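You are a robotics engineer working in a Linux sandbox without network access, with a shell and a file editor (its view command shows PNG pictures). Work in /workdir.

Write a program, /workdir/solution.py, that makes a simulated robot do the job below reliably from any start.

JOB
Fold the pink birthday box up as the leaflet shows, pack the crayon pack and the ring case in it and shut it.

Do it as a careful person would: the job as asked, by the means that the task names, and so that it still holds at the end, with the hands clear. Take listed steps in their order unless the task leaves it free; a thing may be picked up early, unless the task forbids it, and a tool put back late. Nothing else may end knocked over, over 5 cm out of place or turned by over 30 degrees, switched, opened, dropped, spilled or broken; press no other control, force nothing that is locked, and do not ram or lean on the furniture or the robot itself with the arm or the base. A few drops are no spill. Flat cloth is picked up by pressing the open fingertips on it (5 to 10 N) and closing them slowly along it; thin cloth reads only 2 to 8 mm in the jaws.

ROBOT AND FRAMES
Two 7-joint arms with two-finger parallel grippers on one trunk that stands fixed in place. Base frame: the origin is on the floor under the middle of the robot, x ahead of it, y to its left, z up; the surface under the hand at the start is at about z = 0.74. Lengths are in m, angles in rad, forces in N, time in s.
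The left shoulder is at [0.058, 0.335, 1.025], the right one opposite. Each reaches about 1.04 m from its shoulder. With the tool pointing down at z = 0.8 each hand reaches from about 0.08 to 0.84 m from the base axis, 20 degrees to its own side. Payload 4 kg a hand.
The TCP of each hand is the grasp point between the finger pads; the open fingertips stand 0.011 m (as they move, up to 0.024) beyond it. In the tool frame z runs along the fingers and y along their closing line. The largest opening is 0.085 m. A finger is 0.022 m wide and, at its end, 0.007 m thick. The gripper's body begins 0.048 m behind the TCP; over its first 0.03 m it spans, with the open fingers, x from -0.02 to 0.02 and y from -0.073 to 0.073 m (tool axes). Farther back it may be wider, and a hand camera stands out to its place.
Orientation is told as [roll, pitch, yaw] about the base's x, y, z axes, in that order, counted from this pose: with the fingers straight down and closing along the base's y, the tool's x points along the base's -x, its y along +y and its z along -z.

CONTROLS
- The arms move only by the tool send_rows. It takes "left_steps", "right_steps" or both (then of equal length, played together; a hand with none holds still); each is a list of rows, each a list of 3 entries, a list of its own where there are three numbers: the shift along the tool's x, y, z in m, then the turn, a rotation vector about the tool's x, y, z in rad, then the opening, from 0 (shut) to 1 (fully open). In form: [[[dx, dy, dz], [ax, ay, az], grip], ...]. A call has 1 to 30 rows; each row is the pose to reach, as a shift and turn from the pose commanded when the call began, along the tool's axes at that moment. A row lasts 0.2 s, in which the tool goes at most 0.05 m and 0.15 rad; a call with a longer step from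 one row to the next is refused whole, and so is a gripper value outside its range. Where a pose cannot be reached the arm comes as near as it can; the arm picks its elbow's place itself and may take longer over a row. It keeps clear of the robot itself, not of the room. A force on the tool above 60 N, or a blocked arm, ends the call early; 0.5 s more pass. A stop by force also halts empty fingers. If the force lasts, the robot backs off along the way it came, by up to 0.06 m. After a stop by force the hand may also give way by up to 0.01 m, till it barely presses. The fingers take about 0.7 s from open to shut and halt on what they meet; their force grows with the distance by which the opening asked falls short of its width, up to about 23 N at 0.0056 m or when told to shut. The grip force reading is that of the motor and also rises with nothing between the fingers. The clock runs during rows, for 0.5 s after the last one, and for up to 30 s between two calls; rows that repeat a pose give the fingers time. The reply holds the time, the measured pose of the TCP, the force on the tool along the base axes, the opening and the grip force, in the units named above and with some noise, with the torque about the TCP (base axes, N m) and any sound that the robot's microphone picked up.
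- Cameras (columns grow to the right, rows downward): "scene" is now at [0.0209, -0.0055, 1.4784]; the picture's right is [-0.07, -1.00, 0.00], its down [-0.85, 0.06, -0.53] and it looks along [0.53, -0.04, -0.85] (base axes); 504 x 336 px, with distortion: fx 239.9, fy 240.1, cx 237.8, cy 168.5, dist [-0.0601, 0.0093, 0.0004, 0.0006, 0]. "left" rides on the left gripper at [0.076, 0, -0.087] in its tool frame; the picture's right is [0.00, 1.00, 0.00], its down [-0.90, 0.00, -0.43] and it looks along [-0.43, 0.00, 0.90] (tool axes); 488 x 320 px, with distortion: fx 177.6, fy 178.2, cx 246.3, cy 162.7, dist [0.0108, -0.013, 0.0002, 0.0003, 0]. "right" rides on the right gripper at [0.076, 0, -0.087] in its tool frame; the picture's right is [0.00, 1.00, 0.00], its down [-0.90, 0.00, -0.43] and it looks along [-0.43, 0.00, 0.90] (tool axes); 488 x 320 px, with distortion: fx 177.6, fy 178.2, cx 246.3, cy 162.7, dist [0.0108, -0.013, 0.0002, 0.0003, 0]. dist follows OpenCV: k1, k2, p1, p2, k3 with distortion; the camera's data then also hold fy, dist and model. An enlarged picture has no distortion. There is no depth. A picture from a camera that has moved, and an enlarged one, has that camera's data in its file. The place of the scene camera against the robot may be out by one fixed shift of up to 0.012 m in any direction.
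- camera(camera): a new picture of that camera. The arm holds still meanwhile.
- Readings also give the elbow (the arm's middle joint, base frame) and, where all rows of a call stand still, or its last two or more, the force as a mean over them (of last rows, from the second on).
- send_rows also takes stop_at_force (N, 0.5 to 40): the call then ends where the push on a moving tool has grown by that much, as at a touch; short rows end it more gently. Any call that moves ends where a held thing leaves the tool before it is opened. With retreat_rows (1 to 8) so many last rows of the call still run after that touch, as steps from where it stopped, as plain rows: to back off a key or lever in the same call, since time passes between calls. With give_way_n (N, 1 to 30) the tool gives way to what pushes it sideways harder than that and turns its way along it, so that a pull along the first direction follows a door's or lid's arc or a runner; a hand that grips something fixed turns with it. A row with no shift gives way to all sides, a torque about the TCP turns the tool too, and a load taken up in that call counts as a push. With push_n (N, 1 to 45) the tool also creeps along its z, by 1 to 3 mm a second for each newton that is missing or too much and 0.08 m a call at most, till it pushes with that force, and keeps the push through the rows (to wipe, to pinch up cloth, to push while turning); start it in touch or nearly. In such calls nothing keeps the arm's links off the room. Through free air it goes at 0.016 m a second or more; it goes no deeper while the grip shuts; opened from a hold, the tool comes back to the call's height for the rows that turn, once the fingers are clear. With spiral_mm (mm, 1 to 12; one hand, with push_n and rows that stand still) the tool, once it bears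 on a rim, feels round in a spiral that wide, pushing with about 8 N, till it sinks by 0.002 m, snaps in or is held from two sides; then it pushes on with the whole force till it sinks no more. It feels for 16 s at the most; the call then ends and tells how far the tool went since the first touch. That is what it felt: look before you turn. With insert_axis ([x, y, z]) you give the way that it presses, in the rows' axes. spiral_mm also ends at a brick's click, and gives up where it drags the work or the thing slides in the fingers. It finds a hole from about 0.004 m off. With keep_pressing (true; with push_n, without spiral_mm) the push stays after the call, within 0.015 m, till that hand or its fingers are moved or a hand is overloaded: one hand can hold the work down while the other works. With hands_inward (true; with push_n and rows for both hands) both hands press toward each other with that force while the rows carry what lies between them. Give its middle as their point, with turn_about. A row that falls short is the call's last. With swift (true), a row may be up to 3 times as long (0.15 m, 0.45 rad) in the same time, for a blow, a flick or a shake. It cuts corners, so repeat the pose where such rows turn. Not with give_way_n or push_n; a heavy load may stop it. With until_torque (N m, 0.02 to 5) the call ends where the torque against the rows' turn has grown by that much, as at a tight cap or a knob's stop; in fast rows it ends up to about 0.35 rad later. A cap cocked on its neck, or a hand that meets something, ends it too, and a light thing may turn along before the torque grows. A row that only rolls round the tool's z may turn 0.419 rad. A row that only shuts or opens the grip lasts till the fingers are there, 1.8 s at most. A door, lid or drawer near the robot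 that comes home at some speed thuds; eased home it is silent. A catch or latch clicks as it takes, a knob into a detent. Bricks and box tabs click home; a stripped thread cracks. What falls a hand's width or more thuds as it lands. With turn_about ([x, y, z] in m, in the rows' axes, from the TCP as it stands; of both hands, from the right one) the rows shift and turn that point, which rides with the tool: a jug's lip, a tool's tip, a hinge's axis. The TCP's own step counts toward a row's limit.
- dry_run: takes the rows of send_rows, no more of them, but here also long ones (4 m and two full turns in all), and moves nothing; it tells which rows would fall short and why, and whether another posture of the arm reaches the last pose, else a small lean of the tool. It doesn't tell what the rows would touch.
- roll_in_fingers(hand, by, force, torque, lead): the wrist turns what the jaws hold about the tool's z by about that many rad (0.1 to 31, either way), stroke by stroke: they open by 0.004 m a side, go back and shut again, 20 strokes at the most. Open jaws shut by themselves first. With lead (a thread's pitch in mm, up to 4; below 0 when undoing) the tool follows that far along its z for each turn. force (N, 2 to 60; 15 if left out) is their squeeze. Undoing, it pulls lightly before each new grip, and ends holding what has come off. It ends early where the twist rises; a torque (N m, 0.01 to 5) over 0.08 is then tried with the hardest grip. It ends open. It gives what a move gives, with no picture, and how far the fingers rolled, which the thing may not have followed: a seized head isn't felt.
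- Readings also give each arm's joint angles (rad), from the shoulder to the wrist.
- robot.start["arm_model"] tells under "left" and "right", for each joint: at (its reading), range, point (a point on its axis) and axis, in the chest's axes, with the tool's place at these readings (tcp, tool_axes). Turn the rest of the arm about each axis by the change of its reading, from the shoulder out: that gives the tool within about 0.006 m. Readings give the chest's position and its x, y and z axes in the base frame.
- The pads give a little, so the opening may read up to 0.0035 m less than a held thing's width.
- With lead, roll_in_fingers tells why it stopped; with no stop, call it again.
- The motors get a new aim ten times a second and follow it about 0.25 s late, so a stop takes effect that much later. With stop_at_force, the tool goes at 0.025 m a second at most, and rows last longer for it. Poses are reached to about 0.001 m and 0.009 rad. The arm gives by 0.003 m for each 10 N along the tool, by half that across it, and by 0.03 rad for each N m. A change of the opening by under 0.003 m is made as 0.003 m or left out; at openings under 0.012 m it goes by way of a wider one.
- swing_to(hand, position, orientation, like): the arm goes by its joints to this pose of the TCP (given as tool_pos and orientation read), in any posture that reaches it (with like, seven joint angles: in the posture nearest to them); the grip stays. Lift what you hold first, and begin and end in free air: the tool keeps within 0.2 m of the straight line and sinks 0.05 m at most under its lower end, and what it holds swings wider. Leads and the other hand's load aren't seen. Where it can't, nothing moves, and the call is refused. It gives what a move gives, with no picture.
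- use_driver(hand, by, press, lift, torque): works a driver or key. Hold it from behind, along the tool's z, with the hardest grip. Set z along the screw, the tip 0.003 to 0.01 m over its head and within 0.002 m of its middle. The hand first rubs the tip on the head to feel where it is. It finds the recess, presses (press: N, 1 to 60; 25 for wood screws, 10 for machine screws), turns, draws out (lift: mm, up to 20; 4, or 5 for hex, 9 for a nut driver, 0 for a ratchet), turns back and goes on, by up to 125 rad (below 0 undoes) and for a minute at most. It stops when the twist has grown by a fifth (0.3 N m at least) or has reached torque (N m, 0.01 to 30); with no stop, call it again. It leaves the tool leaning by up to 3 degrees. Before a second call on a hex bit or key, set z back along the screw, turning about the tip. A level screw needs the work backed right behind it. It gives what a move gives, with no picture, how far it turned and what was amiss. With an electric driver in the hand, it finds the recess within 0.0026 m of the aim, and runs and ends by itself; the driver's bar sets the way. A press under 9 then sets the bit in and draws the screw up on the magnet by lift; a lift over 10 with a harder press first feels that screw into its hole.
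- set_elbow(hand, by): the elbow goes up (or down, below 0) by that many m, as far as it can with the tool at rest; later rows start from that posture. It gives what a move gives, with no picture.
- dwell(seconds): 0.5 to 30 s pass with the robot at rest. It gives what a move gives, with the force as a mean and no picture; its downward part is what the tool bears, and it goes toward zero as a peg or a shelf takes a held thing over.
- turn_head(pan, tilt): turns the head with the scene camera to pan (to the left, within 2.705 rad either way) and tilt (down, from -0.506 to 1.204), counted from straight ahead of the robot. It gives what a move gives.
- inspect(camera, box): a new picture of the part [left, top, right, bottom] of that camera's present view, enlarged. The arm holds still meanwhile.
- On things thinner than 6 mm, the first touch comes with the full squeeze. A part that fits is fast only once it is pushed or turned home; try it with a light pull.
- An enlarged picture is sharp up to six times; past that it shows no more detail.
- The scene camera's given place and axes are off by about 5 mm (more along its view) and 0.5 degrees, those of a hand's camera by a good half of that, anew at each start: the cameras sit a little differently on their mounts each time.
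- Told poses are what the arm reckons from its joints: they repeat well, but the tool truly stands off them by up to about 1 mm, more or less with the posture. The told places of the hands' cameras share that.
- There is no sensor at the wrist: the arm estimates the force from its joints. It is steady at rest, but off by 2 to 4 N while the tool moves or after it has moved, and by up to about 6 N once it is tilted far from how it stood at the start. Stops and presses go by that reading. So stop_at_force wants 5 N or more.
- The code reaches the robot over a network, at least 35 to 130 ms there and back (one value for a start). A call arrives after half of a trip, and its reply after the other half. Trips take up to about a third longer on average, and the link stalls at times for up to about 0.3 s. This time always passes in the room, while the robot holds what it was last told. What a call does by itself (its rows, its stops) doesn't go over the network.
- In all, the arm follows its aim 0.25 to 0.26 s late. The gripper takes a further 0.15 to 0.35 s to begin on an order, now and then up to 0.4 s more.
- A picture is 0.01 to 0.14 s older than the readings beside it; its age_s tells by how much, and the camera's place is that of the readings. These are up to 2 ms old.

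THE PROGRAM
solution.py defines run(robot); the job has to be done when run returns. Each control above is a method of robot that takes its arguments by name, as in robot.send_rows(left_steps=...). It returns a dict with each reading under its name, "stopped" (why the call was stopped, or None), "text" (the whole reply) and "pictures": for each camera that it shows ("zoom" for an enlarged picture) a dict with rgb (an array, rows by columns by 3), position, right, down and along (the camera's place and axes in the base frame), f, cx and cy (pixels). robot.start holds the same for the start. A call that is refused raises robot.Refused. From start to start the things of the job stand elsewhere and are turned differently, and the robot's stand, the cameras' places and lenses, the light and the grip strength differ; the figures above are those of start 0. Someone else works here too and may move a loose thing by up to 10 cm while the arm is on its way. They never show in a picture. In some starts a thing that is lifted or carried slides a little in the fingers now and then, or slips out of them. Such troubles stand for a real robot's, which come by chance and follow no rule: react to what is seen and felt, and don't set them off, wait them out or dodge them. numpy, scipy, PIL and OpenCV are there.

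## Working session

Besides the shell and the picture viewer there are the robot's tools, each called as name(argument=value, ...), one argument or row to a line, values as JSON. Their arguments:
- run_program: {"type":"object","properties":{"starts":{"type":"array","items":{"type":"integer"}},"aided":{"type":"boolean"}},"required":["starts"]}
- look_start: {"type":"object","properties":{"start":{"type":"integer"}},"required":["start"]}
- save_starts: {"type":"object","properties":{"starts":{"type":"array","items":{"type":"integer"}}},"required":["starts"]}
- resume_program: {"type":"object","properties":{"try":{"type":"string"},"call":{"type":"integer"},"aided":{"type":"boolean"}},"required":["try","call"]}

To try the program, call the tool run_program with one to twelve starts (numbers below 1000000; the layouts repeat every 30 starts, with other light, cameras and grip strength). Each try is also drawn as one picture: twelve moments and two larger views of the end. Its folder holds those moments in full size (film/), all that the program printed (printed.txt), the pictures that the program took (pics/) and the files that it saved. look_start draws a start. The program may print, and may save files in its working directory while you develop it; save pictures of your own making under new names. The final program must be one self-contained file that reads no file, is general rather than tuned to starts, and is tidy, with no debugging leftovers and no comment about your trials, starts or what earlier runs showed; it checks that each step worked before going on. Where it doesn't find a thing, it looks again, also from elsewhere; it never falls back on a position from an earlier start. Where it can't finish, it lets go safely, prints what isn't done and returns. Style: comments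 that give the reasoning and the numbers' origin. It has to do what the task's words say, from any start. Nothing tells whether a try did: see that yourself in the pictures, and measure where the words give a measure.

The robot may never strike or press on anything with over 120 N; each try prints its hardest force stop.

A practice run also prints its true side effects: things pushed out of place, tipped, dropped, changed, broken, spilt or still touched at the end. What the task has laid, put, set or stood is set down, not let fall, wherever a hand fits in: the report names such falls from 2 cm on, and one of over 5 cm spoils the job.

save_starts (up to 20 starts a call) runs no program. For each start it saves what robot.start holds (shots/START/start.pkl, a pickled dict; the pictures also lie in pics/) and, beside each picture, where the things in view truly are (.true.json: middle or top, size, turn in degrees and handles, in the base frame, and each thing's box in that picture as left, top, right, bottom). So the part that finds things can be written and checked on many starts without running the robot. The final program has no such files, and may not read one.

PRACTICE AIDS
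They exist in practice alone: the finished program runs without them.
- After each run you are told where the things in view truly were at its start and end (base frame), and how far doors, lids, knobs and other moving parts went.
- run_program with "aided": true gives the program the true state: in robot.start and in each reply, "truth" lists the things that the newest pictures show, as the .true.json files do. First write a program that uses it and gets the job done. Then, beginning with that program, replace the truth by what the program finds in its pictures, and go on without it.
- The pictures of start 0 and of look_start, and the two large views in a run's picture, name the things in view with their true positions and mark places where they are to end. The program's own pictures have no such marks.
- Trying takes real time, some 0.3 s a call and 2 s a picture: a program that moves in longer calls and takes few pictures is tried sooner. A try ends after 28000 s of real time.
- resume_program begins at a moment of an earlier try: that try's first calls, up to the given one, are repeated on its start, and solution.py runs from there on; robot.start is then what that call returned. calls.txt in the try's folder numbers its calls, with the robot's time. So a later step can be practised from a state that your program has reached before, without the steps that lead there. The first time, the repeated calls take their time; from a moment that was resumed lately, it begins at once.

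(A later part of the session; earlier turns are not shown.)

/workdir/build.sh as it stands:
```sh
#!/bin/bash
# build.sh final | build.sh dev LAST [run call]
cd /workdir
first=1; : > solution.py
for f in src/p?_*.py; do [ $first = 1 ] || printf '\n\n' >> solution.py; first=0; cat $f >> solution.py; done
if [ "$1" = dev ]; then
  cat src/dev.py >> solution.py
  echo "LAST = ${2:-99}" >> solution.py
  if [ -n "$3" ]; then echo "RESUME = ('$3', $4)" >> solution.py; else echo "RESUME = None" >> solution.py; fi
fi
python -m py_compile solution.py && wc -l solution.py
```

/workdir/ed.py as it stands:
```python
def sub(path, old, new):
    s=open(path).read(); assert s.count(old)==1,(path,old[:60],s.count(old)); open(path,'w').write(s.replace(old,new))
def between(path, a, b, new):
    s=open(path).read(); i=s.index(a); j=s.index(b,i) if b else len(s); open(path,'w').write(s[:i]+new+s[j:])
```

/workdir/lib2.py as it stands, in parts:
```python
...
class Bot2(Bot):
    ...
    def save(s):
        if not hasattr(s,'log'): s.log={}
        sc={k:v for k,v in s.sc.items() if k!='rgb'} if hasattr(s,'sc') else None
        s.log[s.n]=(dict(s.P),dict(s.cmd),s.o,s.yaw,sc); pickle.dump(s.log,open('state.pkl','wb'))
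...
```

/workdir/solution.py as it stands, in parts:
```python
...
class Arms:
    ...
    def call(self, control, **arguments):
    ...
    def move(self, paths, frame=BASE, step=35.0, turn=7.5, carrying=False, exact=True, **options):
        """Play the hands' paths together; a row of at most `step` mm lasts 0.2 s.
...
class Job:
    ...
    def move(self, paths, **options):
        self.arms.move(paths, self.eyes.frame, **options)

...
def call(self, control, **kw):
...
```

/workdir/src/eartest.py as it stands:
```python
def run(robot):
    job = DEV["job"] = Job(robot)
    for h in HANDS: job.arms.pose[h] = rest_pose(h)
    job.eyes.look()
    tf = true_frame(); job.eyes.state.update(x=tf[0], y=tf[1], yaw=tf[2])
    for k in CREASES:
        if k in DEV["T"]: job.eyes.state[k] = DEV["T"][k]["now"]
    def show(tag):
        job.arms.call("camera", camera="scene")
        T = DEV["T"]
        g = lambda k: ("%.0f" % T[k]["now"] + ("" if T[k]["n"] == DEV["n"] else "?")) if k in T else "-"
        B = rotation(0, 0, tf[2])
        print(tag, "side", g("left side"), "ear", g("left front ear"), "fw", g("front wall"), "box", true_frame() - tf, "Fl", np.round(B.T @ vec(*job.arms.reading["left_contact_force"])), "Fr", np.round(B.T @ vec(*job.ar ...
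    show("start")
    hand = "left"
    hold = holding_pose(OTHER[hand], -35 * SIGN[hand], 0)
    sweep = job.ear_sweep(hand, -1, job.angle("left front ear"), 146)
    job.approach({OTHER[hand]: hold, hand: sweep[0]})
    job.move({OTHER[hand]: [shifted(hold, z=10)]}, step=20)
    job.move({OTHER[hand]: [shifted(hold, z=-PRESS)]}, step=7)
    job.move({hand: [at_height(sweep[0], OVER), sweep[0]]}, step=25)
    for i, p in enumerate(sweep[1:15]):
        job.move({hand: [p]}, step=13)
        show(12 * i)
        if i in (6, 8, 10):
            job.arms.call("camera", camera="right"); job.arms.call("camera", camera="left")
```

```bash
cd /workdir && ./build.sh final && cp solution.py /tmp/final_b.py && diff /tmp/final_a.py solution.py
```

```text
1704 solution.py
1376,1377c1376,1379
<             return box_pose(hand, *vec(s * (SIDE_X + 1), toward * EAR_Y) + 38 * along + (HALF_CARD + half + gap) * out,
<                             17)
---
>             point = vec(s * (SIDE_X + 1), toward * EAR_Y) + 38 * along + (HALF_CARD + half + gap) * out
>             # A push at the ear's top would tip the side in till the ear's lower corner digs into the
>             # card. So at first the hand leans away by the fingers' taper, and only the tips push.
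>             return box_pose(hand, *point, 17, lean=out * np.interp(a, (45, 90), (0 if gap else 10, 0)))
```

run_program(
  starts=[215,216,217,218,219,220,221,222],
)

```text
start 215: the program ran to its end; ended at 683 s after 353 calls; force stops 1, the hardest at 60 N; side effects: none; picture: runs/080_start215/film.png
truly, at the start (base frame, m): pink birthday box middle [0.44, -0.054, 0.741], turned -68.0 degrees; crayon pack middle [0.525, -0.266, 0.748], turned -120.0 degrees; pink birthday box inside top [0.442, -0.053, 0.743], turned -68.0 degrees; ring case middle [0.602, 0.186, 0.753], turned -164.0 degrees; pink birthday box left back ear middle [0.485, 0.08, 0.741], turned to 0.0 degrees (shut 90.0, open 0.0); pink birthday box right side middle [0.481, -0.153, 0.741], turned to -0.0 degrees (shut 90.0, open 0.0); pink birthday box left side middle [0.4, 0.046, 0.741], turned to -0.0 degrees (shut 90.0, open 0.0); pink birthday box right back ear middle [0.566, -0.118, 0.741], turned to 0.0 degrees (shut 90.0, open 0.0); pink birthday box left lid wing middle [0.573, 0.104, 0.741], turned to 0.0 degrees (shut 90.0, open 0.0); pink birthday box right front ear middle [0.395, -0.188, 0.741], turned to -0.0 degrees (shut 90.0, open 0.0); pink birthday box back wall middle [0.526, -0.019, 0.741], turned to -0.0 degrees (shut 90.0, open 0.0); pink birthday box left front ear middle [0.314, 0.01, 0.741], turned to -0.0 degrees (shut 90.0, open 0.0); pink birthday box lid middle [0.606, 0.014, 0.741], turned to -0.0 degrees (shut 90.0, open 0.0); pink birthday box right lid wing middle [0.645, -0.073, 0.741], turned to 0.0 degrees (shut 90.0, open 0.0); pink birthday box front wall middle [0.355, -0.089, 0.741], turned to -0.0 degrees (shut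 90.0, open 0.0); pink birthday box wall top middle [0.328, -0.099, 0.741], turned to -0.0 degrees (shut 90.0, open 0.0)
truly, at the end (base frame, m): pink birthday box middle [0.413, 0.006, 0.741], turned -117.0 degrees; crayon pack middle [0.404, -0.018, 0.751], turned 152.0 degrees; ring case middle [0.434, 0.036, 0.756], turned -117.0 degrees; screen frame middle [0.65, 0.445, 0.748], turned -10.0 degrees; pink birthday box left side middle [0.45, 0.079, 0.767], turned to 89.3 degrees (shut 90.0, open 0.0); pink birthday box left lid wing middle [0.451, 0.071, 0.773], turned to 96.8 degrees (shut 90.0, open 0.0); pink birthday box right back ear middle [0.444, -0.07, 0.767], turned to 89.7 degrees (shut 90.0, open 0.0); pink birthday box right lid wing middle [0.381, -0.064, 0.773], turned to 90.2 degrees (shut 90.0, open 0.0); pink birthday box right side middle [0.375, -0.066, 0.767], turned to 89.3 degrees (shut 90.0, open 0.0); pink birthday box wall top middle [0.356, 0.036, 0.793], turned to 78.2 degrees (shut 90.0, open 0.0); pink birthday box front wall middle [0.353, 0.037, 0.767], turned to 89.6 degrees (shut 90.0, open 0.0); pink birthday box inner wall middle [0.36, 0.034, 0.769], turned to 100.8 degrees (shut 90.0, open 0.0); pink birthday box lid flap middle [0.364, 0.032, 0.771], turned to 86.9 degrees (shut 90.0, open 0.0); pink birthday box back wall middle [0.473, -0.025, 0.767], turned to 87.6 degrees (shut 90.0, open 0.0); pink birthday box left back ear middle [0.493, 0.024, 0.767], turned to 89.7 degrees (shut 90.0, open 0.0); pink birthday box lid middle [0.419, 0.003, 0.792], turned to 92.8 degrees (shut 90.0, open 0.0)
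truly, parts that move: pink birthday box left back ear turns from 90 (shut) to 0 (open) degrees: 0 at the start, -27.9 to 148.7 on the way, 89.7 at the end; pink birthday box right side turns from 90 (shut) to 0 (open) degrees: -0 at the start, -0 to 151.6 on the way, 89.3 at the end; pink birthday box left side turns from 90 (shut) to 0 (open) degrees: -0 at the start, -0 to 146.9 on the way, 89.3 at the end; pink birthday box right back ear turns from 90 (shut) to 0 (open) degrees: 0 at the start, -46.8 to 147.1 on the way, 89.7 at the end; pink birthday box left lid wing turns from 90 (shut) to 0 (open) degrees: 0 at the start, 0 to 170.1 on the way, 96.8 at the end; pink birthday box right front ear turns from 90 (shut) to 0 (open) degrees: -0 at the start, -46.9 to 147.2 on the way, 89.6 at the end; pink birthday box back wall turns from 90 (shut) to 0 (open) degrees: -0 at the start, -0.5 to 90.5 on the way, 87.6 at the end; pink birthday box left front ear turns from 90 (shut) to 0 (open) degrees: -0 at the start, -27.9 to 112.7 on the way, 89.6 at the end
Trying again: stopped in row 12 (right hand): the force on the tool passed its limit at 60 N (the readings are from after the stop); the commanded pose is now the measured one.
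The box is folded, packed and shut.

start 216: the program ran to its end; ended at 610 s after 310 calls; force stops 0; side effects: none; picture: runs/080_start216/film.png
truly, at the start (base frame, m): pink birthday box middle [0.44, -0.036, 0.741], turned -54.0 degrees; crayon pack middle [0.387, -0.228, 0.748], turned -59.0 degrees; pink birthday box inside top [0.442, -0.035, 0.743], turned -54.0 degrees; ring case middle [0.456, 0.19, 0.753], turned -143.0 degrees; pink birthday box left back ear middle [0.452, 0.105, 0.741], turned to 0.0 degrees (shut 90.0, open 0.0); pink birthday box left lid wing middle [0.532, 0.149, 0.741], turned to 0.0 degrees (shut 90.0, open 0.0); pink birthday box left side middle [0.378, 0.051, 0.741], turned to -0.0 degrees (shut 90.0, open 0.0); pink birthday box back wall middle [0.515, 0.018, 0.741], turned to -0.0 degrees (shut 90.0, open 0.0); pink birthday box lid middle [0.586, 0.069, 0.741], turned to -0.0 degrees (shut 90.0, open 0.0); pink birthday box right front ear middle [0.428, -0.177, 0.741], turned to -0.0 degrees (shut 90.0, open 0.0); pink birthday box right side middle [0.503, -0.123, 0.741], turned to -0.0 degrees (shut 90.0, open 0.0); pink birthday box left front ear middle [0.303, -0.003, 0.741], turned to -0.0 degrees (shut 90.0, open 0.0); pink birthday box lid flap middle [0.652, 0.117, 0.741], turned to 0.0 degrees (shut 90.0, open 0.0); pink birthday box front wall middle [0.365, -0.09, 0.741], turned to -0.0 degrees (shut 90.0, open 0.0); pink birthday box right back ear middle [0.577, -0.069, 0.741], turned to 0.0 degrees (shut 90.0, open 0.0); pink birthday box wall top middle [0.342, -0.107, 0.741], turned to -0.0 degrees (shut 90.0, open 0.0)
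truly, at the end (base frame, m): pink birthday box middle [0.407, 0.01, 0.741], turned -119.0 degrees; crayon pack middle [0.4, -0.017, 0.751], turned -29.0 degrees; pink birthday box inside top [0.409, 0.009, 0.743], turned -119.0 degrees; ring case middle [0.428, 0.039, 0.756], turned -28.0 degrees; pink birthday box left side middle [0.446, 0.081, 0.767], turned to 89.5 degrees (shut 90.0, open 0.0); pink birthday box left lid wing middle [0.447, 0.073, 0.772], turned to 98.2 degrees (shut 90.0, open 0.0); pink birthday box right back ear middle [0.437, -0.067, 0.767], turned to 89.7 degrees (shut 90.0, open 0.0); pink birthday box right lid wing middle [0.374, -0.06, 0.772], turned to 90.2 degrees (shut 90.0, open 0.0); pink birthday box right side middle [0.368, -0.062, 0.767], turned to 89.5 degrees (shut 90.0, open 0.0); pink birthday box wall top middle [0.352, 0.04, 0.793], turned to 78.3 degrees (shut 90.0, open 0.0); pink birthday box front wall middle [0.349, 0.042, 0.767], turned to 89.6 degrees (shut 90.0, open 0.0); screen frame middle [0.7, 0.495, 0.748], turned -10.0 degrees; pink birthday box inner wall middle [0.355, 0.038, 0.769], turned to 100.8 degrees (shut 90.0, open 0.0); pink birthday box lid flap middle [0.359, 0.036, 0.769], turned to 86.3 degrees (shut 90.0, open 0.0); pink birthday box back wall middle [0.467, -0.023, 0.767], turned to 87.6 degrees (shut 90.0, open 0.0); pink birthday box lid middle [0.413, 0.006, 0.791], turned to 93.5 degrees (shut 90.0, open 0.0)
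truly, parts that move: pink birthday box left back ear turns from 90 (shut) to 0 (open) degrees: 0 at the start, -29.2 to 147.4 on the way, 89.7 at the end; pink birthday box left lid wing turns from 90 (shut) to 0 (open) degrees: 0 at the start, 0 to 172 on the way, 98.2 at the end; pink birthday box left side turns from 90 (shut) to 0 (open) degrees: -0 at the start, -0 to 147.3 on the way, 89.5 at the end; pink birthday box back wall turns from 90 (shut) to 0 (open) degrees: -0 at the start, -0.6 to 90.5 on the way, 87.6 at the end; pink birthday box lid turns from 90 (shut) to 0 (open) degrees: -0 at the start, -0.1 to 93.5 on the way, 93.5 at the end; pink birthday box right front ear turns from 90 (shut) to 0 (open) degrees: -0 at the start, -43.8 to 146.7 on the way, 89.6 at the end; pink birthday box right side turns from 90 (shut) to 0 (open) degrees: -0 at the start, -0 to 150.8 on the way, 89.5 at the end; pink birthday box left front ear turns from 90 (shut) to 0 (open) degrees: -0 at the start, -29.2 to 147.4 on the way, 89.6 at the end
The box is folded, packed and shut.

start 217: the program ran to its end; ended at 631 s after 321 calls; force stops 0; side effects: none; picture: runs/080_start217/film.png
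truly, at the start (base frame, m): pink birthday box middle [0.465, -0.002, 0.741], turned -71.0 degrees; crayon pack middle [0.465, -0.213, 0.748], turned -120.0 degrees; pink birthday box inside top [0.466, -0.001, 0.743], turned -71.0 degrees; ring case middle [0.678, 0.229, 0.753], turned 119.0 degrees; pink birthday box right front ear middle [0.411, -0.133, 0.741], turned to -0.0 degrees (shut 90.0, open 0.0); pink birthday box right side middle [0.499, -0.103, 0.741], turned to -0.0 degrees (shut 90.0, open 0.0); pink birthday box left back ear middle [0.517, 0.129, 0.741], turned to 0.0 degrees (shut 90.0, open 0.0); pink birthday box right back ear middle [0.586, -0.074, 0.741], turned to 0.0 degrees (shut 90.0, open 0.0); pink birthday box left lid wing middle [0.606, 0.148, 0.741], turned to 0.0 degrees (shut 90.0, open 0.0); pink birthday box left side middle [0.43, 0.1, 0.741], turned to -0.0 degrees (shut 90.0, open 0.0); pink birthday box front wall middle [0.377, -0.031, 0.741], turned to -0.0 degrees (shut 90.0, open 0.0); pink birthday box wall top middle [0.35, -0.041, 0.741], turned to -0.0 degrees (shut 90.0, open 0.0); pink birthday box inner wall middle [0.323, -0.05, 0.741], turned to -0.0 degrees (shut 90.0, open 0.0); pink birthday box back wall middle [0.552, 0.028, 0.741], turned to -0.0 degrees (shut 90.0, open 0.0); pink birthday box left front ear middle [0.343, 0.07, 0.741], turned to -0.0 degrees (shut 90.0, open 0.0); pink birthday box lid middle [0.634, 0.056, 0.741], turned to -0.0 degrees (shut 90.0, open 0.0)
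truly, at the end (base frame, m): pink birthday box middle [0.431, 0.009, 0.741], turned -118.0 degrees; pink birthday box inside top [0.432, 0.009, 0.743], turned -118.0 degrees; ring case middle [0.452, 0.039, 0.756], turned -118.0 degrees; pink birthday box left side middle [0.469, 0.082, 0.767], turned to 89.4 degrees (shut 90.0, open 0.0); pink birthday box left lid wing middle [0.469, 0.073, 0.773], turned to 98.5 degrees (shut 90.0, open 0.0); pink birthday box right lid wing middle [0.398, -0.06, 0.772], turned to 90.3 degrees (shut 90.0, open 0.0); pink birthday box right side middle [0.392, -0.063, 0.767], turned to 89.4 degrees (shut 90.0, open 0.0); pink birthday box right back ear middle [0.462, -0.067, 0.767], turned to 89.5 degrees (shut 90.0, open 0.0); pink birthday box wall top middle [0.375, 0.039, 0.793], turned to 77.5 degrees (shut 90.0, open 0.0); pink birthday box front wall middle [0.372, 0.041, 0.767], turned to 89.6 degrees (shut 90.0, open 0.0); pink birthday box inner wall middle [0.378, 0.037, 0.769], turned to 101.5 degrees (shut 90.0, open 0.0); pink birthday box lid flap middle [0.382, 0.036, 0.769], turned to 87.2 degrees (shut 90.0, open 0.0); pink birthday box lid middle [0.436, 0.006, 0.791], turned to 92.7 degrees (shut 90.0, open 0.0); pink birthday box back wall middle [0.49, -0.022, 0.767], turned to 88.3 degrees (shut 90.0, open 0.0); pink birthday box left back ear middle [0.512, 0.026, 0.767], turned to 89.5 degrees (shut 90.0, open 0.0); screen frame middle [0.75, 0.495, 0.748], turned -10.0 degrees
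truly, parts that move: pink birthday box right front ear turns from 90 (shut) to 0 (open) degrees: -0 at the start, -38.4 to 145.2 on the way, 89.6 at the end; pink birthday box right side turns from 90 (shut) to 0 (open) degrees: -0 at the start, -0 to 149.4 on the way, 89.4 at the end; pink birthday box left back ear turns from 90 (shut) to 0 (open) degrees: 0 at the start, -29 to 145.9 on the way, 89.5 at the end; pink birthday box right back ear turns from 90 (shut) to 0 (open) degrees: 0 at the start, -38.4 to 147.4 on the way, 89.5 at the end; pink birthday box left lid wing turns from 90 (shut) to 0 (open) degrees: 0 at the start, 0 to 172 on the way, 98.5 at the end; pink birthday box left side turns from 90 (shut) to 0 (open) degrees: -0 at the start, -0 to 147.3 on the way, 89.4 at the end; pink birthday box front wall turns from 90 (shut) to 0 (open) degrees: -0 at the start, -2.5 to 90.7 on the way, 89.6 at the end; pink birthday box wall top turns from 90 (shut) to 0 (open) degrees: -0 at the start, -0 to 79.8 on the way, 77.5 at the end
The box is folded, packed and shut.

start 218: the program ran to its end; ended at 599 s after 309 calls; force stops 0; side effects: none; picture: runs/080_start218/film.png
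truly, at the start (base frame, m): pink birthday box middle [0.384, 0.02, 0.742], turned -100.0 degrees; crayon pack middle [0.334, -0.248, 0.748], turned -147.0 degrees; pink birthday box inside top [0.385, 0.019, 0.743], turned -100.0 degrees; ring case middle [0.354, 0.221, 0.753], turned -32.0 degrees; pink birthday box right lid wing middle [0.546, -0.108, 0.742], turned to -0.0 degrees (shut 90.0, open 0.0); pink birthday box right back ear middle [0.455, -0.102, 0.742], turned to -0.0 degrees (shut 90.0, open 0.0); pink birthday box right side middle [0.364, -0.086, 0.742], turned to -0.0 degrees (shut 90.0, open 0.0); pink birthday box lid middle [0.56, -0.013, 0.742], turned to 0.1 degrees (shut 90.0, open 0.0); pink birthday box back wall middle [0.474, 0.003, 0.742], turned to -0.0 degrees (shut 90.0, open 0.0); pink birthday box lid flap middle [0.641, -0.028, 0.742], turned to -0.0 degrees (shut 90.0, open 0.0); pink birthday box left side middle [0.403, 0.125, 0.742], turned to -0.0 degrees (shut 90.0, open 0.0); pink birthday box left back ear middle [0.493, 0.108, 0.742], turned to -0.0 degrees (shut 90.0, open 0.0); pink birthday box left front ear middle [0.312, 0.142, 0.742], turned to -0.0 degrees (shut 90.0, open 0.0); pink birthday box right front ear middle [0.273, -0.069, 0.742], turned to -0.0 degrees (shut 90.0, open 0.0); pink birthday box left lid wing middle [0.58, 0.081, 0.742], turned to -0.0 degrees (shut 90.0, open 0.0); pink birthday box front wall middle [0.293, 0.036, 0.742], turned to -0.1 degrees (shut 90.0, open 0.0)
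truly, at the end (base frame, m): pink birthday box middle [0.408, 0.009, 0.741], turned -117.0 degrees; crayon pack middle [0.4, -0.018, 0.751], turned 153.0 degrees; pink birthday box inside top [0.409, 0.008, 0.743], turned -117.0 degrees; ring case middle [0.427, 0.035, 0.756], turned 62.0 degrees; pink birthday box left front ear middle [0.376, 0.084, 0.767], turned to 89.6 degrees (shut 90.0, open 0.0); screen frame middle [0.65, 0.495, 0.748], turned -10.0 degrees; pink birthday box left side middle [0.446, 0.081, 0.767], turned to 89.3 degrees (shut 90.0, open 0.0); pink birthday box right back ear middle [0.44, -0.068, 0.767], turned to 89.6 degrees (shut 90.0, open 0.0); pink birthday box right side middle [0.37, -0.064, 0.767], turned to 89.3 degrees (shut 90.0, open 0.0); pink birthday box right lid wing middle [0.375, -0.061, 0.772], turned to 90.1 degrees (shut 90.0, open 0.0); pink birthday box wall top middle [0.352, 0.038, 0.793], turned to 80.5 degrees (shut 90.0, open 0.0); pink birthday box front wall middle [0.349, 0.039, 0.767], turned to 89.5 degrees (shut 90.0, open 0.0); pink birthday box inner wall middle [0.355, 0.036, 0.768], turned to 98.6 degrees (shut 90.0, open 0.0); pink birthday box lid flap middle [0.358, 0.034, 0.769], turned to 88.5 degrees (shut 90.0, open 0.0); pink birthday box back wall middle [0.467, -0.022, 0.767], turned to 89.5 degrees (shut 90.0, open 0.0); pink birthday box lid middle [0.413, 0.006, 0.791], turned to 91.6 degrees (shut 90.0, open 0.0)
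truly, parts that move: pink birthday box right lid wing turns from 90 (shut) to 0 (open) degrees: -0 at the start, -0 to 172 on the way, 90.1 at the end; pink birthday box right back ear turns from 90 (shut) to 0 (open) degrees: -0 at the start, -39.9 to 147.8 on the way, 89.6 at the end; pink birthday box right side turns from 90 (shut) to 0 (open) degrees: -0 at the start, -0 to 149.8 on the way, 89.3 at the end; pink birthday box lid turns from 90 (shut) to 0 (open) degrees: 0.1 at the start, -0.1 to 91.6 on the way, 91.6 at the end; pink birthday box back wall turns from 90 (shut) to 0 (open) degrees: -0 at the start, -0.2 to 90.5 on the way, 89.5 at the end; pink birthday box lid flap turns from 90 (shut) to 0 (open) degrees: -0 at the start, -0 to 100.1 on the way, 88.5 at the end; pink birthday box left side turns from 90 (shut) to 0 (open) degrees: -0 at the start, -0 to 149.5 on the way, 89.3 at the end; pink birthday box left back ear turns from 90 (shut) to 0 (open) degrees: -0 at the start, -38.5 to 146.5 on the way, 89.6 at the end
The box is folded, packed and shut.

start 219: the program ran to its end; ended at 592 s after 310 calls; force stops 0; side effects: none; picture: runs/080_start219/film.png
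truly, at the start (base frame, m): pink birthday box middle [0.501, -0.062, 0.741], turned -51.0 degrees; crayon pack middle [0.565, -0.268, 0.748], turned -44.0 degrees; pink birthday box inside top [0.502, -0.061, 0.743], turned -51.0 degrees; ring case middle [0.519, 0.238, 0.753], turned 87.0 degrees; pink birthday box right front ear middle [0.497, -0.204, 0.741], turned to -0.0 degrees (shut 90.0, open 0.0); pink birthday box right side middle [0.569, -0.145, 0.741], turned to -0.0 degrees (shut 90.0, open 0.0); pink birthday box left lid wing middle [0.582, 0.127, 0.741], turned to 0.0 degrees (shut 90.0, open 0.0); pink birthday box front wall middle [0.429, -0.121, 0.741], turned to -0.0 degrees (shut 90.0, open 0.0); pink birthday box wall top middle [0.407, -0.139, 0.741], turned to -0.0 degrees (shut 90.0, open 0.0); pink birthday box left back ear middle [0.505, 0.079, 0.741], turned to 0.0 degrees (shut 90.0, open 0.0); pink birthday box inner wall middle [0.385, -0.157, 0.741], turned to -0.0 degrees (shut 90.0, open 0.0); pink birthday box right back ear middle [0.64, -0.087, 0.741], turned to 0.0 degrees (shut 90.0, open 0.0); pink birthday box left side middle [0.433, 0.021, 0.741], turned to -0.0 degrees (shut 90.0, open 0.0); pink birthday box lid middle [0.64, 0.051, 0.741], turned to -0.0 degrees (shut 90.0, open 0.0); pink birthday box back wall middle [0.573, -0.004, 0.741], turned to -0.0 degrees (shut 90.0, open 0.0); pink birthday box lid flap middle [0.704, 0.103, 0.741], turned to 0.0 degrees (shut 90.0, open 0.0)
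truly, at the end (base frame, m): pink birthday box middle [0.412, 0.011, 0.741], turned -118.0 degrees; crayon pack middle [0.407, -0.014, 0.751], turned -28.0 degrees; ring case middle [0.433, 0.04, 0.756], turned 153.0 degrees; pink birthday box left side middle [0.45, 0.083, 0.767], turned to 89.4 degrees (shut 90.0, open 0.0); pink birthday box left lid wing middle [0.449, 0.075, 0.772], turned to 98.8 degrees (shut 90.0, open 0.0); pink birthday box right back ear middle [0.443, -0.066, 0.767], turned to 89.6 degrees (shut 90.0, open 0.0); pink birthday box right side middle [0.374, -0.061, 0.767], turned to 89.4 degrees (shut 90.0, open 0.0); pink birthday box right lid wing middle [0.379, -0.058, 0.772], turned to 90.6 degrees (shut 90.0, open 0.0); screen frame middle [0.7, 0.445, 0.748], turned -10.0 degrees; pink birthday box wall top middle [0.356, 0.041, 0.793], turned to 81.2 degrees (shut 90.0, open 0.0); pink birthday box front wall middle [0.353, 0.042, 0.767], turned to 89.5 degrees (shut 90.0, open 0.0); pink birthday box inner wall middle [0.359, 0.039, 0.768], turned to 97.9 degrees (shut 90.0, open 0.0); pink birthday box lid flap middle [0.363, 0.037, 0.769], turned to 88.4 degrees (shut 90.0, open 0.0); pink birthday box lid middle [0.417, 0.008, 0.791], turned to 91.8 degrees (shut 90.0, open 0.0); pink birthday box left back ear middle [0.493, 0.028, 0.767], turned to 89.6 degrees (shut 90.0, open 0.0); pink birthday box back wall middle [0.471, -0.02, 0.767], turned to 89.4 degrees (shut 90.0, open 0.0)
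truly, parts that move: pink birthday box right front ear turns from 90 (shut) to 0 (open) degrees: -0 at the start, -44.2 to 146 on the way, 89.6 at the end; pink birthday box right side turns from 90 (shut) to 0 (open) degrees: -0 at the start, -0 to 150.9 on the way, 89.4 at the end; pink birthday box left lid wing turns from 90 (shut) to 0 (open) degrees: 0 at the start, 0 to 172 on the way, 98.8 at the end; pink birthday box front wall turns from 90 (shut) to 0 (open) degrees: -0 at the start, -2.6 to 90.6 on the way, 89.5 at the end; pink birthday box wall top turns from 90 (shut) to 0 (open) degrees: -0 at the start, -0.3 to 81.7 on the way, 81.2 at the end; pink birthday box left back ear turns from 90 (shut) to 0 (open) degrees: 0 at the start, -32.2 to 146.2 on the way, 89.6 at the end; pink birthday box inner wall turns from 90 (shut) to 0 (open) degrees: -0 at the start, -1.5 to 128.7 on the way, 97.9 at the end; pink birthday box right back ear turns from 90 (shut) to 0 (open) degrees: 0 at the start, -44.2 to 146.4 on the way, 89.6 at the end
The box is folded, packed and shut.

start 220: the program ran to its end; ended at 666 s after 340 calls; force stops 0; side effects: none; picture: runs/080_start220/film.png
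truly, at the start (base frame, m): pink birthday box middle [0.58, 0.037, 0.742], turned -167.0 degrees; crayon pack middle [0.59, -0.239, 0.751], turned -58.0 degrees; pink birthday box inside top [0.58, 0.035, 0.743], turned -167.0 degrees; ring case middle [0.82, 0.16, 0.753], turned -39.0 degrees; pink birthday box right lid wing middle [0.527, -0.162, 0.742], turned to 0.0 degrees (shut 90.0, open 0.0); pink birthday box right back ear middle [0.496, -0.076, 0.741], turned to 0.0 degrees (shut 90.0, open 0.0); pink birthday box lid middle [0.62, -0.138, 0.741], turned to -0.0 degrees (shut 90.0, open 0.0); pink birthday box lid flap middle [0.638, -0.218, 0.741], turned to -0.0 degrees (shut 90.0, open 0.0); pink birthday box back wall middle [0.6, -0.053, 0.742], turned to 0.0 degrees (shut 90.0, open 0.0); pink birthday box inner wall middle [0.546, 0.183, 0.741], turned to 0.0 degrees (shut 90.0, open 0.0); pink birthday box wall top middle [0.553, 0.155, 0.741], turned to 0.0 degrees (shut 90.0, open 0.0); pink birthday box right side middle [0.475, 0.013, 0.741], turned to 0.0 degrees (shut 90.0, open 0.0); pink birthday box left lid wing middle [0.714, -0.119, 0.741], turned to 0.0 degrees (shut 90.0, open 0.0); pink birthday box front wall middle [0.559, 0.127, 0.741], turned to 0.0 degrees (shut 90.0, open 0.0); pink birthday box right front ear middle [0.455, 0.103, 0.741], turned to 0.0 degrees (shut 90.0, open 0.0); pink birthday box left back ear middle [0.704, -0.028, 0.742], turned to 0.0 degrees (shut 90.0, open 0.0)
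truly, at the end (base frame, m): pink birthday box middle [0.411, 0.017, 0.741], turned -118.0 degrees; ring case middle [0.434, 0.046, 0.756], turned 63.0 degrees; pink birthday box left side middle [0.449, 0.09, 0.767], turned to 89.2 degrees (shut 90.0, open 0.0); pink birthday box left lid wing middle [0.448, 0.082, 0.773], turned to 98.6 degrees (shut 90.0, open 0.0); pink birthday box right back ear middle [0.443, -0.059, 0.767], turned to 89.6 degrees (shut 90.0, open 0.0); pink birthday box wall top middle [0.355, 0.047, 0.793], turned to 79.8 degrees (shut 90.0, open 0.0); pink birthday box right side middle [0.374, -0.055, 0.767], turned to 89.2 degrees (shut 90.0, open 0.0); pink birthday box right lid wing middle [0.378, -0.052, 0.773], turned to 90.8 degrees (shut 90.0, open 0.0); pink birthday box front wall middle [0.352, 0.048, 0.767], turned to 89.5 degrees (shut 90.0, open 0.0); pink birthday box inner wall middle [0.358, 0.045, 0.769], turned to 99.3 degrees (shut 90.0, open 0.0); pink birthday box lid flap middle [0.362, 0.043, 0.771], turned to 89.3 degrees (shut 90.0, open 0.0); pink birthday box lid middle [0.416, 0.015, 0.792], turned to 90.8 degrees (shut 90.0, open 0.0); pink birthday box left back ear middle [0.492, 0.035, 0.767], turned to 89.6 degrees (shut 90.0, open 0.0); pink birthday box back wall middle [0.471, -0.013, 0.767], turned to 89.6 degrees (shut 90.0, open 0.0)
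truly, parts that move: pink birthday box right lid wing turns from 90 (shut) to 0 (open) degrees: 0 at the start, 0 to 172 on the way, 90.8 at the end; pink birthday box right back ear turns from 90 (shut) to 0 (open) degrees: 0 at the start, -48.5 to 145.4 on the way, 89.6 at the end; pink birthday box lid turns from 90 (shut) to 0 (open) degrees: -0 at the start, -0.4 to 90.8 on the way, 90.8 at the end; pink birthday box lid flap turns from 90 (shut) to 0 (open) degrees: -0 at the start, -0 to 102.1 on the way, 89.3 at the end; pink birthday box back wall turns from 90 (shut) to 0 (open) degrees: 0 at the start, -0.3 to 90.5 on the way, 89.6 at the end; pink birthday box inner wall turns from 90 (shut) to 0 (open) degrees: 0 at the start, -1.2 to 128.2 on the way, 99.3 at the end; pink birthday box wall top turns from 90 (shut) to 0 (open) degrees: 0 at the start, 0 to 81.3 on the way, 79.8 at the end; pink birthday box right side turns from 90 (shut) to 0 (open) degrees: 0 at the start, 0 to 152.1 on the way, 89.2 at the end
The box is folded, packed and shut.

start 221: the program ran to its end; ended at 587 s after 309 calls; force stops 0; side effects: none; picture: runs/080_start221/film.png
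truly, at the start (base frame, m): pink birthday box middle [0.4, -0.104, 0.741], turned -111.0 degrees; crayon pack middle [0.333, -0.307, 0.748], turned -35.0 degrees; pink birthday box inside top [0.402, -0.104, 0.743], turned -111.0 degrees; ring case middle [0.333, 0.151, 0.753], turned -64.0 degrees; pink birthday box right lid wing middle [0.536, -0.258, 0.741], turned to 0.0 degrees (shut 90.0, open 0.0); pink birthday box right back ear middle [0.448, -0.236, 0.741], turned to 0.0 degrees (shut 90.0, open 0.0); pink birthday box lid flap middle [0.645, -0.197, 0.741], turned to 0.0 degrees (shut 90.0, open 0.0); pink birthday box lid middle [0.568, -0.168, 0.741], turned to -0.0 degrees (shut 90.0, open 0.0); pink birthday box left side middle [0.438, -0.004, 0.741], turned to -0.0 degrees (shut 90.0, open 0.0); pink birthday box left front ear middle [0.352, 0.029, 0.741], turned to -0.0 degrees (shut 90.0, open 0.0); pink birthday box left back ear middle [0.524, -0.036, 0.741], turned to 0.0 degrees (shut 90.0, open 0.0); pink birthday box back wall middle [0.486, -0.137, 0.741], turned to -0.0 degrees (shut 90.0, open 0.0); pink birthday box right side middle [0.362, -0.204, 0.741], turned to -0.0 degrees (shut 90.0, open 0.0); pink birthday box front wall middle [0.314, -0.071, 0.741], turned to -0.0 degrees (shut 90.0, open 0.0); pink birthday box left lid wing middle [0.605, -0.079, 0.741], turned to 0.0 degrees (shut 90.0, open 0.0); pink birthday box wall top middle [0.287, -0.061, 0.741], turned to -0.0 degrees (shut 90.0, open 0.0)
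truly, at the end (base frame, m): pink birthday box middle [0.408, 0.009, 0.741], turned -117.0 degrees; crayon pack middle [0.402, -0.016, 0.751], turned -28.0 degrees; pink birthday box inside top [0.41, 0.009, 0.743], turned -117.0 degrees; ring case middle [0.428, 0.037, 0.756], turned -26.0 degrees; screen frame middle [0.65, 0.395, 0.748], turned -10.0 degrees; pink birthday box left front ear middle [0.376, 0.085, 0.767], turned to 89.6 degrees (shut 90.0, open 0.0); pink birthday box left side middle [0.446, 0.082, 0.767], turned to 89.5 degrees (shut 90.0, open 0.0); pink birthday box left lid wing middle [0.445, 0.074, 0.772], turned to 98.7 degrees (shut 90.0, open 0.0); pink birthday box right back ear middle [0.44, -0.067, 0.767], turned to 89.5 degrees (shut 90.0, open 0.0); pink birthday box right side middle [0.371, -0.063, 0.767], turned to 89.5 degrees (shut 90.0, open 0.0); pink birthday box right lid wing middle [0.376, -0.06, 0.772], turned to 90.3 degrees (shut 90.0, open 0.0); pink birthday box wall top middle [0.352, 0.039, 0.793], turned to 79.3 degrees (shut 90.0, open 0.0); drawing board case middle [0.607, 0.61, 0.75], turned -90.0 degrees; pink birthday box front wall middle [0.349, 0.04, 0.767], turned to 89.5 degrees (shut 90.0, open 0.0); pink birthday box inner wall middle [0.355, 0.037, 0.769], turned to 99.7 degrees (shut 90.0, open 0.0); pink birthday box lid flap middle [0.359, 0.035, 0.768], turned to 87.3 degrees (shut 90.0, open 0.0)
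truly, parts that move: pink birthday box right lid wing turns from 90 (shut) to 0 (open) degrees: 0 at the start, 0 to 169.6 on the way, 90.3 at the end; pink birthday box right back ear turns from 90 (shut) to 0 (open) degrees: 0 at the start, -39.6 to 147 on the way, 89.5 at the end; pink birthday box lid flap turns from 90 (shut) to 0 (open) degrees: 0 at the start, 0 to 99.8 on the way, 87.3 at the end; pink birthday box lid turns from 90 (shut) to 0 (open) degrees: -0 at the start, -0.1 to 92.8 on the way, 92.8 at the end; pink birthday box left side turns from 90 (shut) to 0 (open) degrees: -0 at the start, -0 to 149.1 on the way, 89.5 at the end; pink birthday box left front ear turns from 90 (shut) to 0 (open) degrees: -0 at the start, -37.2 to 147.1 on the way, 89.6 at the end; pink birthday box left back ear turns from 90 (shut) to 0 (open) degrees: 0 at the start, -37.1 to 147.4 on the way, 89.5 at the end; pink birthday box back wall turns from 90 (shut) to 0 (open) degrees: -0 at the start, -0.1 to 90.5 on the way, 89 at the end
The box is folded, packed and shut.

start 222: the program ran to its end; ended at 621 s after 323 calls; force stops 0; side effects: none; picture: runs/080_start222/film.png
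truly, at the start (base frame, m): pink birthday box middle [0.421, -0.121, 0.742], turned -60.0 degrees; crayon pack middle [0.415, -0.319, 0.75], turned 64.0 degrees; pink birthday box inside top [0.423, -0.121, 0.743], turned -60.0 degrees; ring case middle [0.393, 0.112, 0.753], turned -15.0 degrees; pink birthday box left lid wing middle [0.532, 0.052, 0.741], turned to 0.0 degrees (shut 90.0, open 0.0); pink birthday box left back ear middle [0.448, 0.017, 0.742], turned to 0.0 degrees (shut 90.0, open 0.0); pink birthday box lid middle [0.577, -0.033, 0.742], turned to 0.0 degrees (shut 90.0, open 0.0); pink birthday box lid flap middle [0.649, 0.008, 0.741], turned to 0.0 degrees (shut 90.0, open 0.0); pink birthday box back wall middle [0.502, -0.076, 0.742], turned to -0.0 degrees (shut 90.0, open 0.0); pink birthday box left side middle [0.368, -0.028, 0.742], turned to 0.0 degrees (shut 90.0, open 0.0); pink birthday box right lid wing middle [0.627, -0.115, 0.742], turned to 0.0 degrees (shut 90.0, open 0.0); pink birthday box right front ear middle [0.394, -0.26, 0.741], turned to -0.0 degrees (shut 90.0, open 0.0); pink birthday box right side middle [0.474, -0.214, 0.741], turned to -0.0 degrees (shut 90.0, open 0.0); pink birthday box right back ear middle [0.554, -0.169, 0.742], turned to 0.0 degrees (shut 90.0, open 0.0); pink birthday box front wall middle [0.341, -0.167, 0.742], turned to 0.0 degrees (shut 90.0, open 0.0); pink birthday box wall top middle [0.316, -0.181, 0.742], turned to -0.0 degrees (shut 90.0, open 0.0)
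truly, at the end (base frame, m): pink birthday box middle [0.409, 0.01, 0.741], turned -118.0 degrees; crayon pack middle [0.4, -0.017, 0.751], turned -28.0 degrees; pink birthday box inside top [0.41, 0.009, 0.743], turned -118.0 degrees; ring case middle [0.428, 0.039, 0.756], turned 64.0 degrees; pink birthday box left side middle [0.447, 0.082, 0.767], turned to 89.4 degrees (shut 90.0, open 0.0); pink birthday box left lid wing middle [0.447, 0.073, 0.773], turned to 97.7 degrees (shut 90.0, open 0.0); pink birthday box right back ear middle [0.44, -0.067, 0.767], turned to 89.7 degrees (shut 90.0, open 0.0); pink birthday box right lid wing middle [0.377, -0.061, 0.773], turned to 90.0 degrees (shut 90.0, open 0.0); screen frame middle [0.7, 0.395, 0.748], turned -10.0 degrees; pink birthday box right side middle [0.371, -0.063, 0.767], turned to 89.4 degrees (shut 90.0, open 0.0); pink birthday box wall top middle [0.352, 0.039, 0.793], turned to 79.1 degrees (shut 90.0, open 0.0); pink birthday box front wall middle [0.349, 0.041, 0.767], turned to 89.5 degrees (shut 90.0, open 0.0); pink birthday box inner wall middle [0.356, 0.037, 0.769], turned to 100.0 degrees (shut 90.0, open 0.0); pink birthday box lid flap middle [0.36, 0.035, 0.77], turned to 86.6 degrees (shut 90.0, open 0.0); pink birthday box left back ear middle [0.489, 0.027, 0.767], turned to 89.6 degrees (shut 90.0, open 0.0); pink birthday box back wall middle [0.468, -0.022, 0.767], turned to 87.6 degrees (shut 90.0, open 0.0)
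truly, parts that move: pink birthday box left lid wing turns from 90 (shut) to 0 (open) degrees: 0 at the start, 0 to 172 on the way, 97.7 at the end; pink birthday box left back ear turns from 90 (shut) to 0 (open) degrees: 0 at the start, -34.5 to 146.9 on the way, 89.6 at the end; pink birthday box lid turns from 90 (shut) to 0 (open) degrees: 0 at the start, -0.1 to 93.2 on the way, 93.2 at the end; pink birthday box lid flap turns from 90 (shut) to 0 (open) degrees: 0 at the start, 0 to 100.1 on the way, 86.6 at the end; pink birthday box back wall turns from 90 (shut) to 0 (open) degrees: -0 at the start, -0.6 to 90.5 on the way, 87.6 at the end; pink birthday box left side turns from 90 (shut) to 0 (open) degrees: 0 at the start, 0 to 148.6 on the way, 89.4 at the end; pink birthday box right lid wing turns from 90 (shut) to 0 (open) degrees: 0 at the start, 0 to 168.4 on the way, 90 at the end; pink birthday box right front ear turns from 90 (shut) to 0 (open) degrees: -0 at the start, -36.5 to 148.1 on the way, 89.6 at the end
The box is folded, packed and shut.
```

```bash
cd /workdir && python - <<'E'
from PIL import Image, ImageDraw
import glob
def sheet(fs,out,W=300,H=230,n=6):
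    im=Image.new('RGB',(W*n,H*((len(fs)+n-1)//n)))
    for i,f in enumerate(fs):
        a=Image.open(f).convert('RGB'); a.thumbnail((W,H)); ImageDraw.Draw(a).text((3,3),f.split('/')[1][-3:]+' '+f.split('/')[-1][:3],fill=(0,0,0))
        im.paste(a,(W*(i%n),H*(i//n)))
    im.save(out)
fs=sorted(glob.glob('runs/080_start215/pics/*_zoom.png'))
keep=[];last=-9
for f in fs:
    k=int(f.split('/')[-1][:3])
    if k-last>3: keep.append(f)
    last=k
for s in (217,220): keep+=sorted(glob.glob(f'runs/080_start{s}/pics/*_zoom.png'))[-2:]
sheet(keep,'/tmp/s215.png')
E
grep -n -i "stop\|force" runs/080_start215/calls.txt | head; head -3 runs/080_start215/calls.txt
```

```text
1 1.2 s turn_head
2 9.9 s swing_to
3 17.4 s swing_to
```

View /tmp/s215.png

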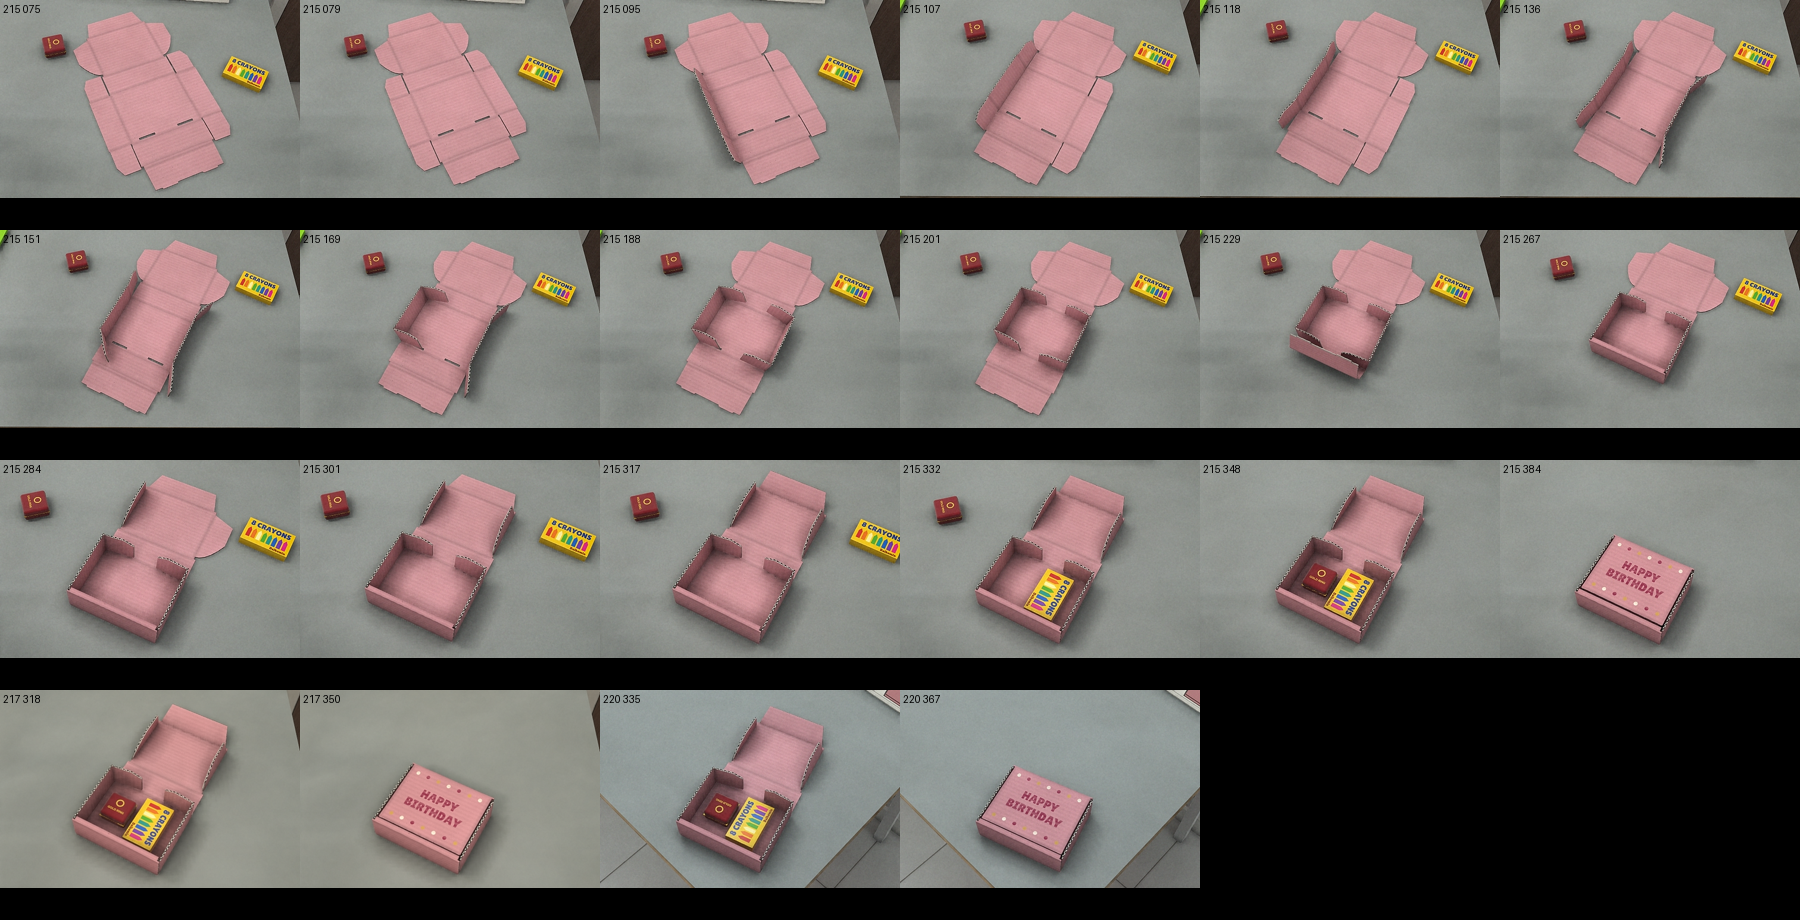

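```bash
cd /workdir && sed -n 112,145p runs/080_start215/calls.txt | tr '\n' ';'; ls runs/080_start215/pics | grep -E "^1[345].*png" | tr '\n' ' '
```

```text
112 210.5 s send_rows;113 212.9 s send_rows;114 213.0 s camera;115 213.2 s inspect;116 215.0 s camera;117 215.2 s inspect;118 217.1 s camera;119 217.2 s inspect;120 221.8 s send_rows;121 221.9 s camera;122 223.1 s send_rows;123 224.6 s send_rows;124 226.1 s send_rows;125 229.0 s send_rows;126 230.7 s send_rows;127 234.7 s send_rows;128 234.8 s camera;129 235.0 s inspect;130 236.8 s camera;131 236.9 s inspect;132 241.3 s send_rows;133 241.4 s camera;134 242.7 s send_rows;135 244.1 s send_rows;136 245.5 s send_rows;137 252.1 s send_rows;138 254.5 s send_rows;139 257.6 s send_rows;140 264.2 s send_rows;141 267.4 s send_rows;142 268.8 s send_rows;143 272.7 s send_rows;144 272.8 s camera;145 272.9 s inspect;135_scene.png 136_zoom.png 137_scene.png 138_zoom.png 139_scene.png 140_zoom.png 142_scene.png 150_scene.png 151_zoom.png 152_scene.png 153_zoom.png 155_scene.png 
```

```bash
cd /workdir && sed -i 's/if i in (6, 8, 10):/if i in (3, 4, 5):/; s/for i, p in enumerate(sweep\[1:15\]):/for i, p in enumerate(sweep[1:12]):/' src/eartest.py && python - <<'E'
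from ed import sub
sub('src/eartest.py','''        job.move({hand: [p]}, step=13)
        show(12 * i)''','''        try: job.move({hand: [p]}, step=13)
        except Trouble as t:
            show("stop"); job.arms.call("camera", camera="right"); job.arms.call("camera", camera="left"); return
        show(12 * i)''')
E
./build.sh dev 13 && cat src/eartest.py >> solution.py
```

```text
1806 solution.py
```

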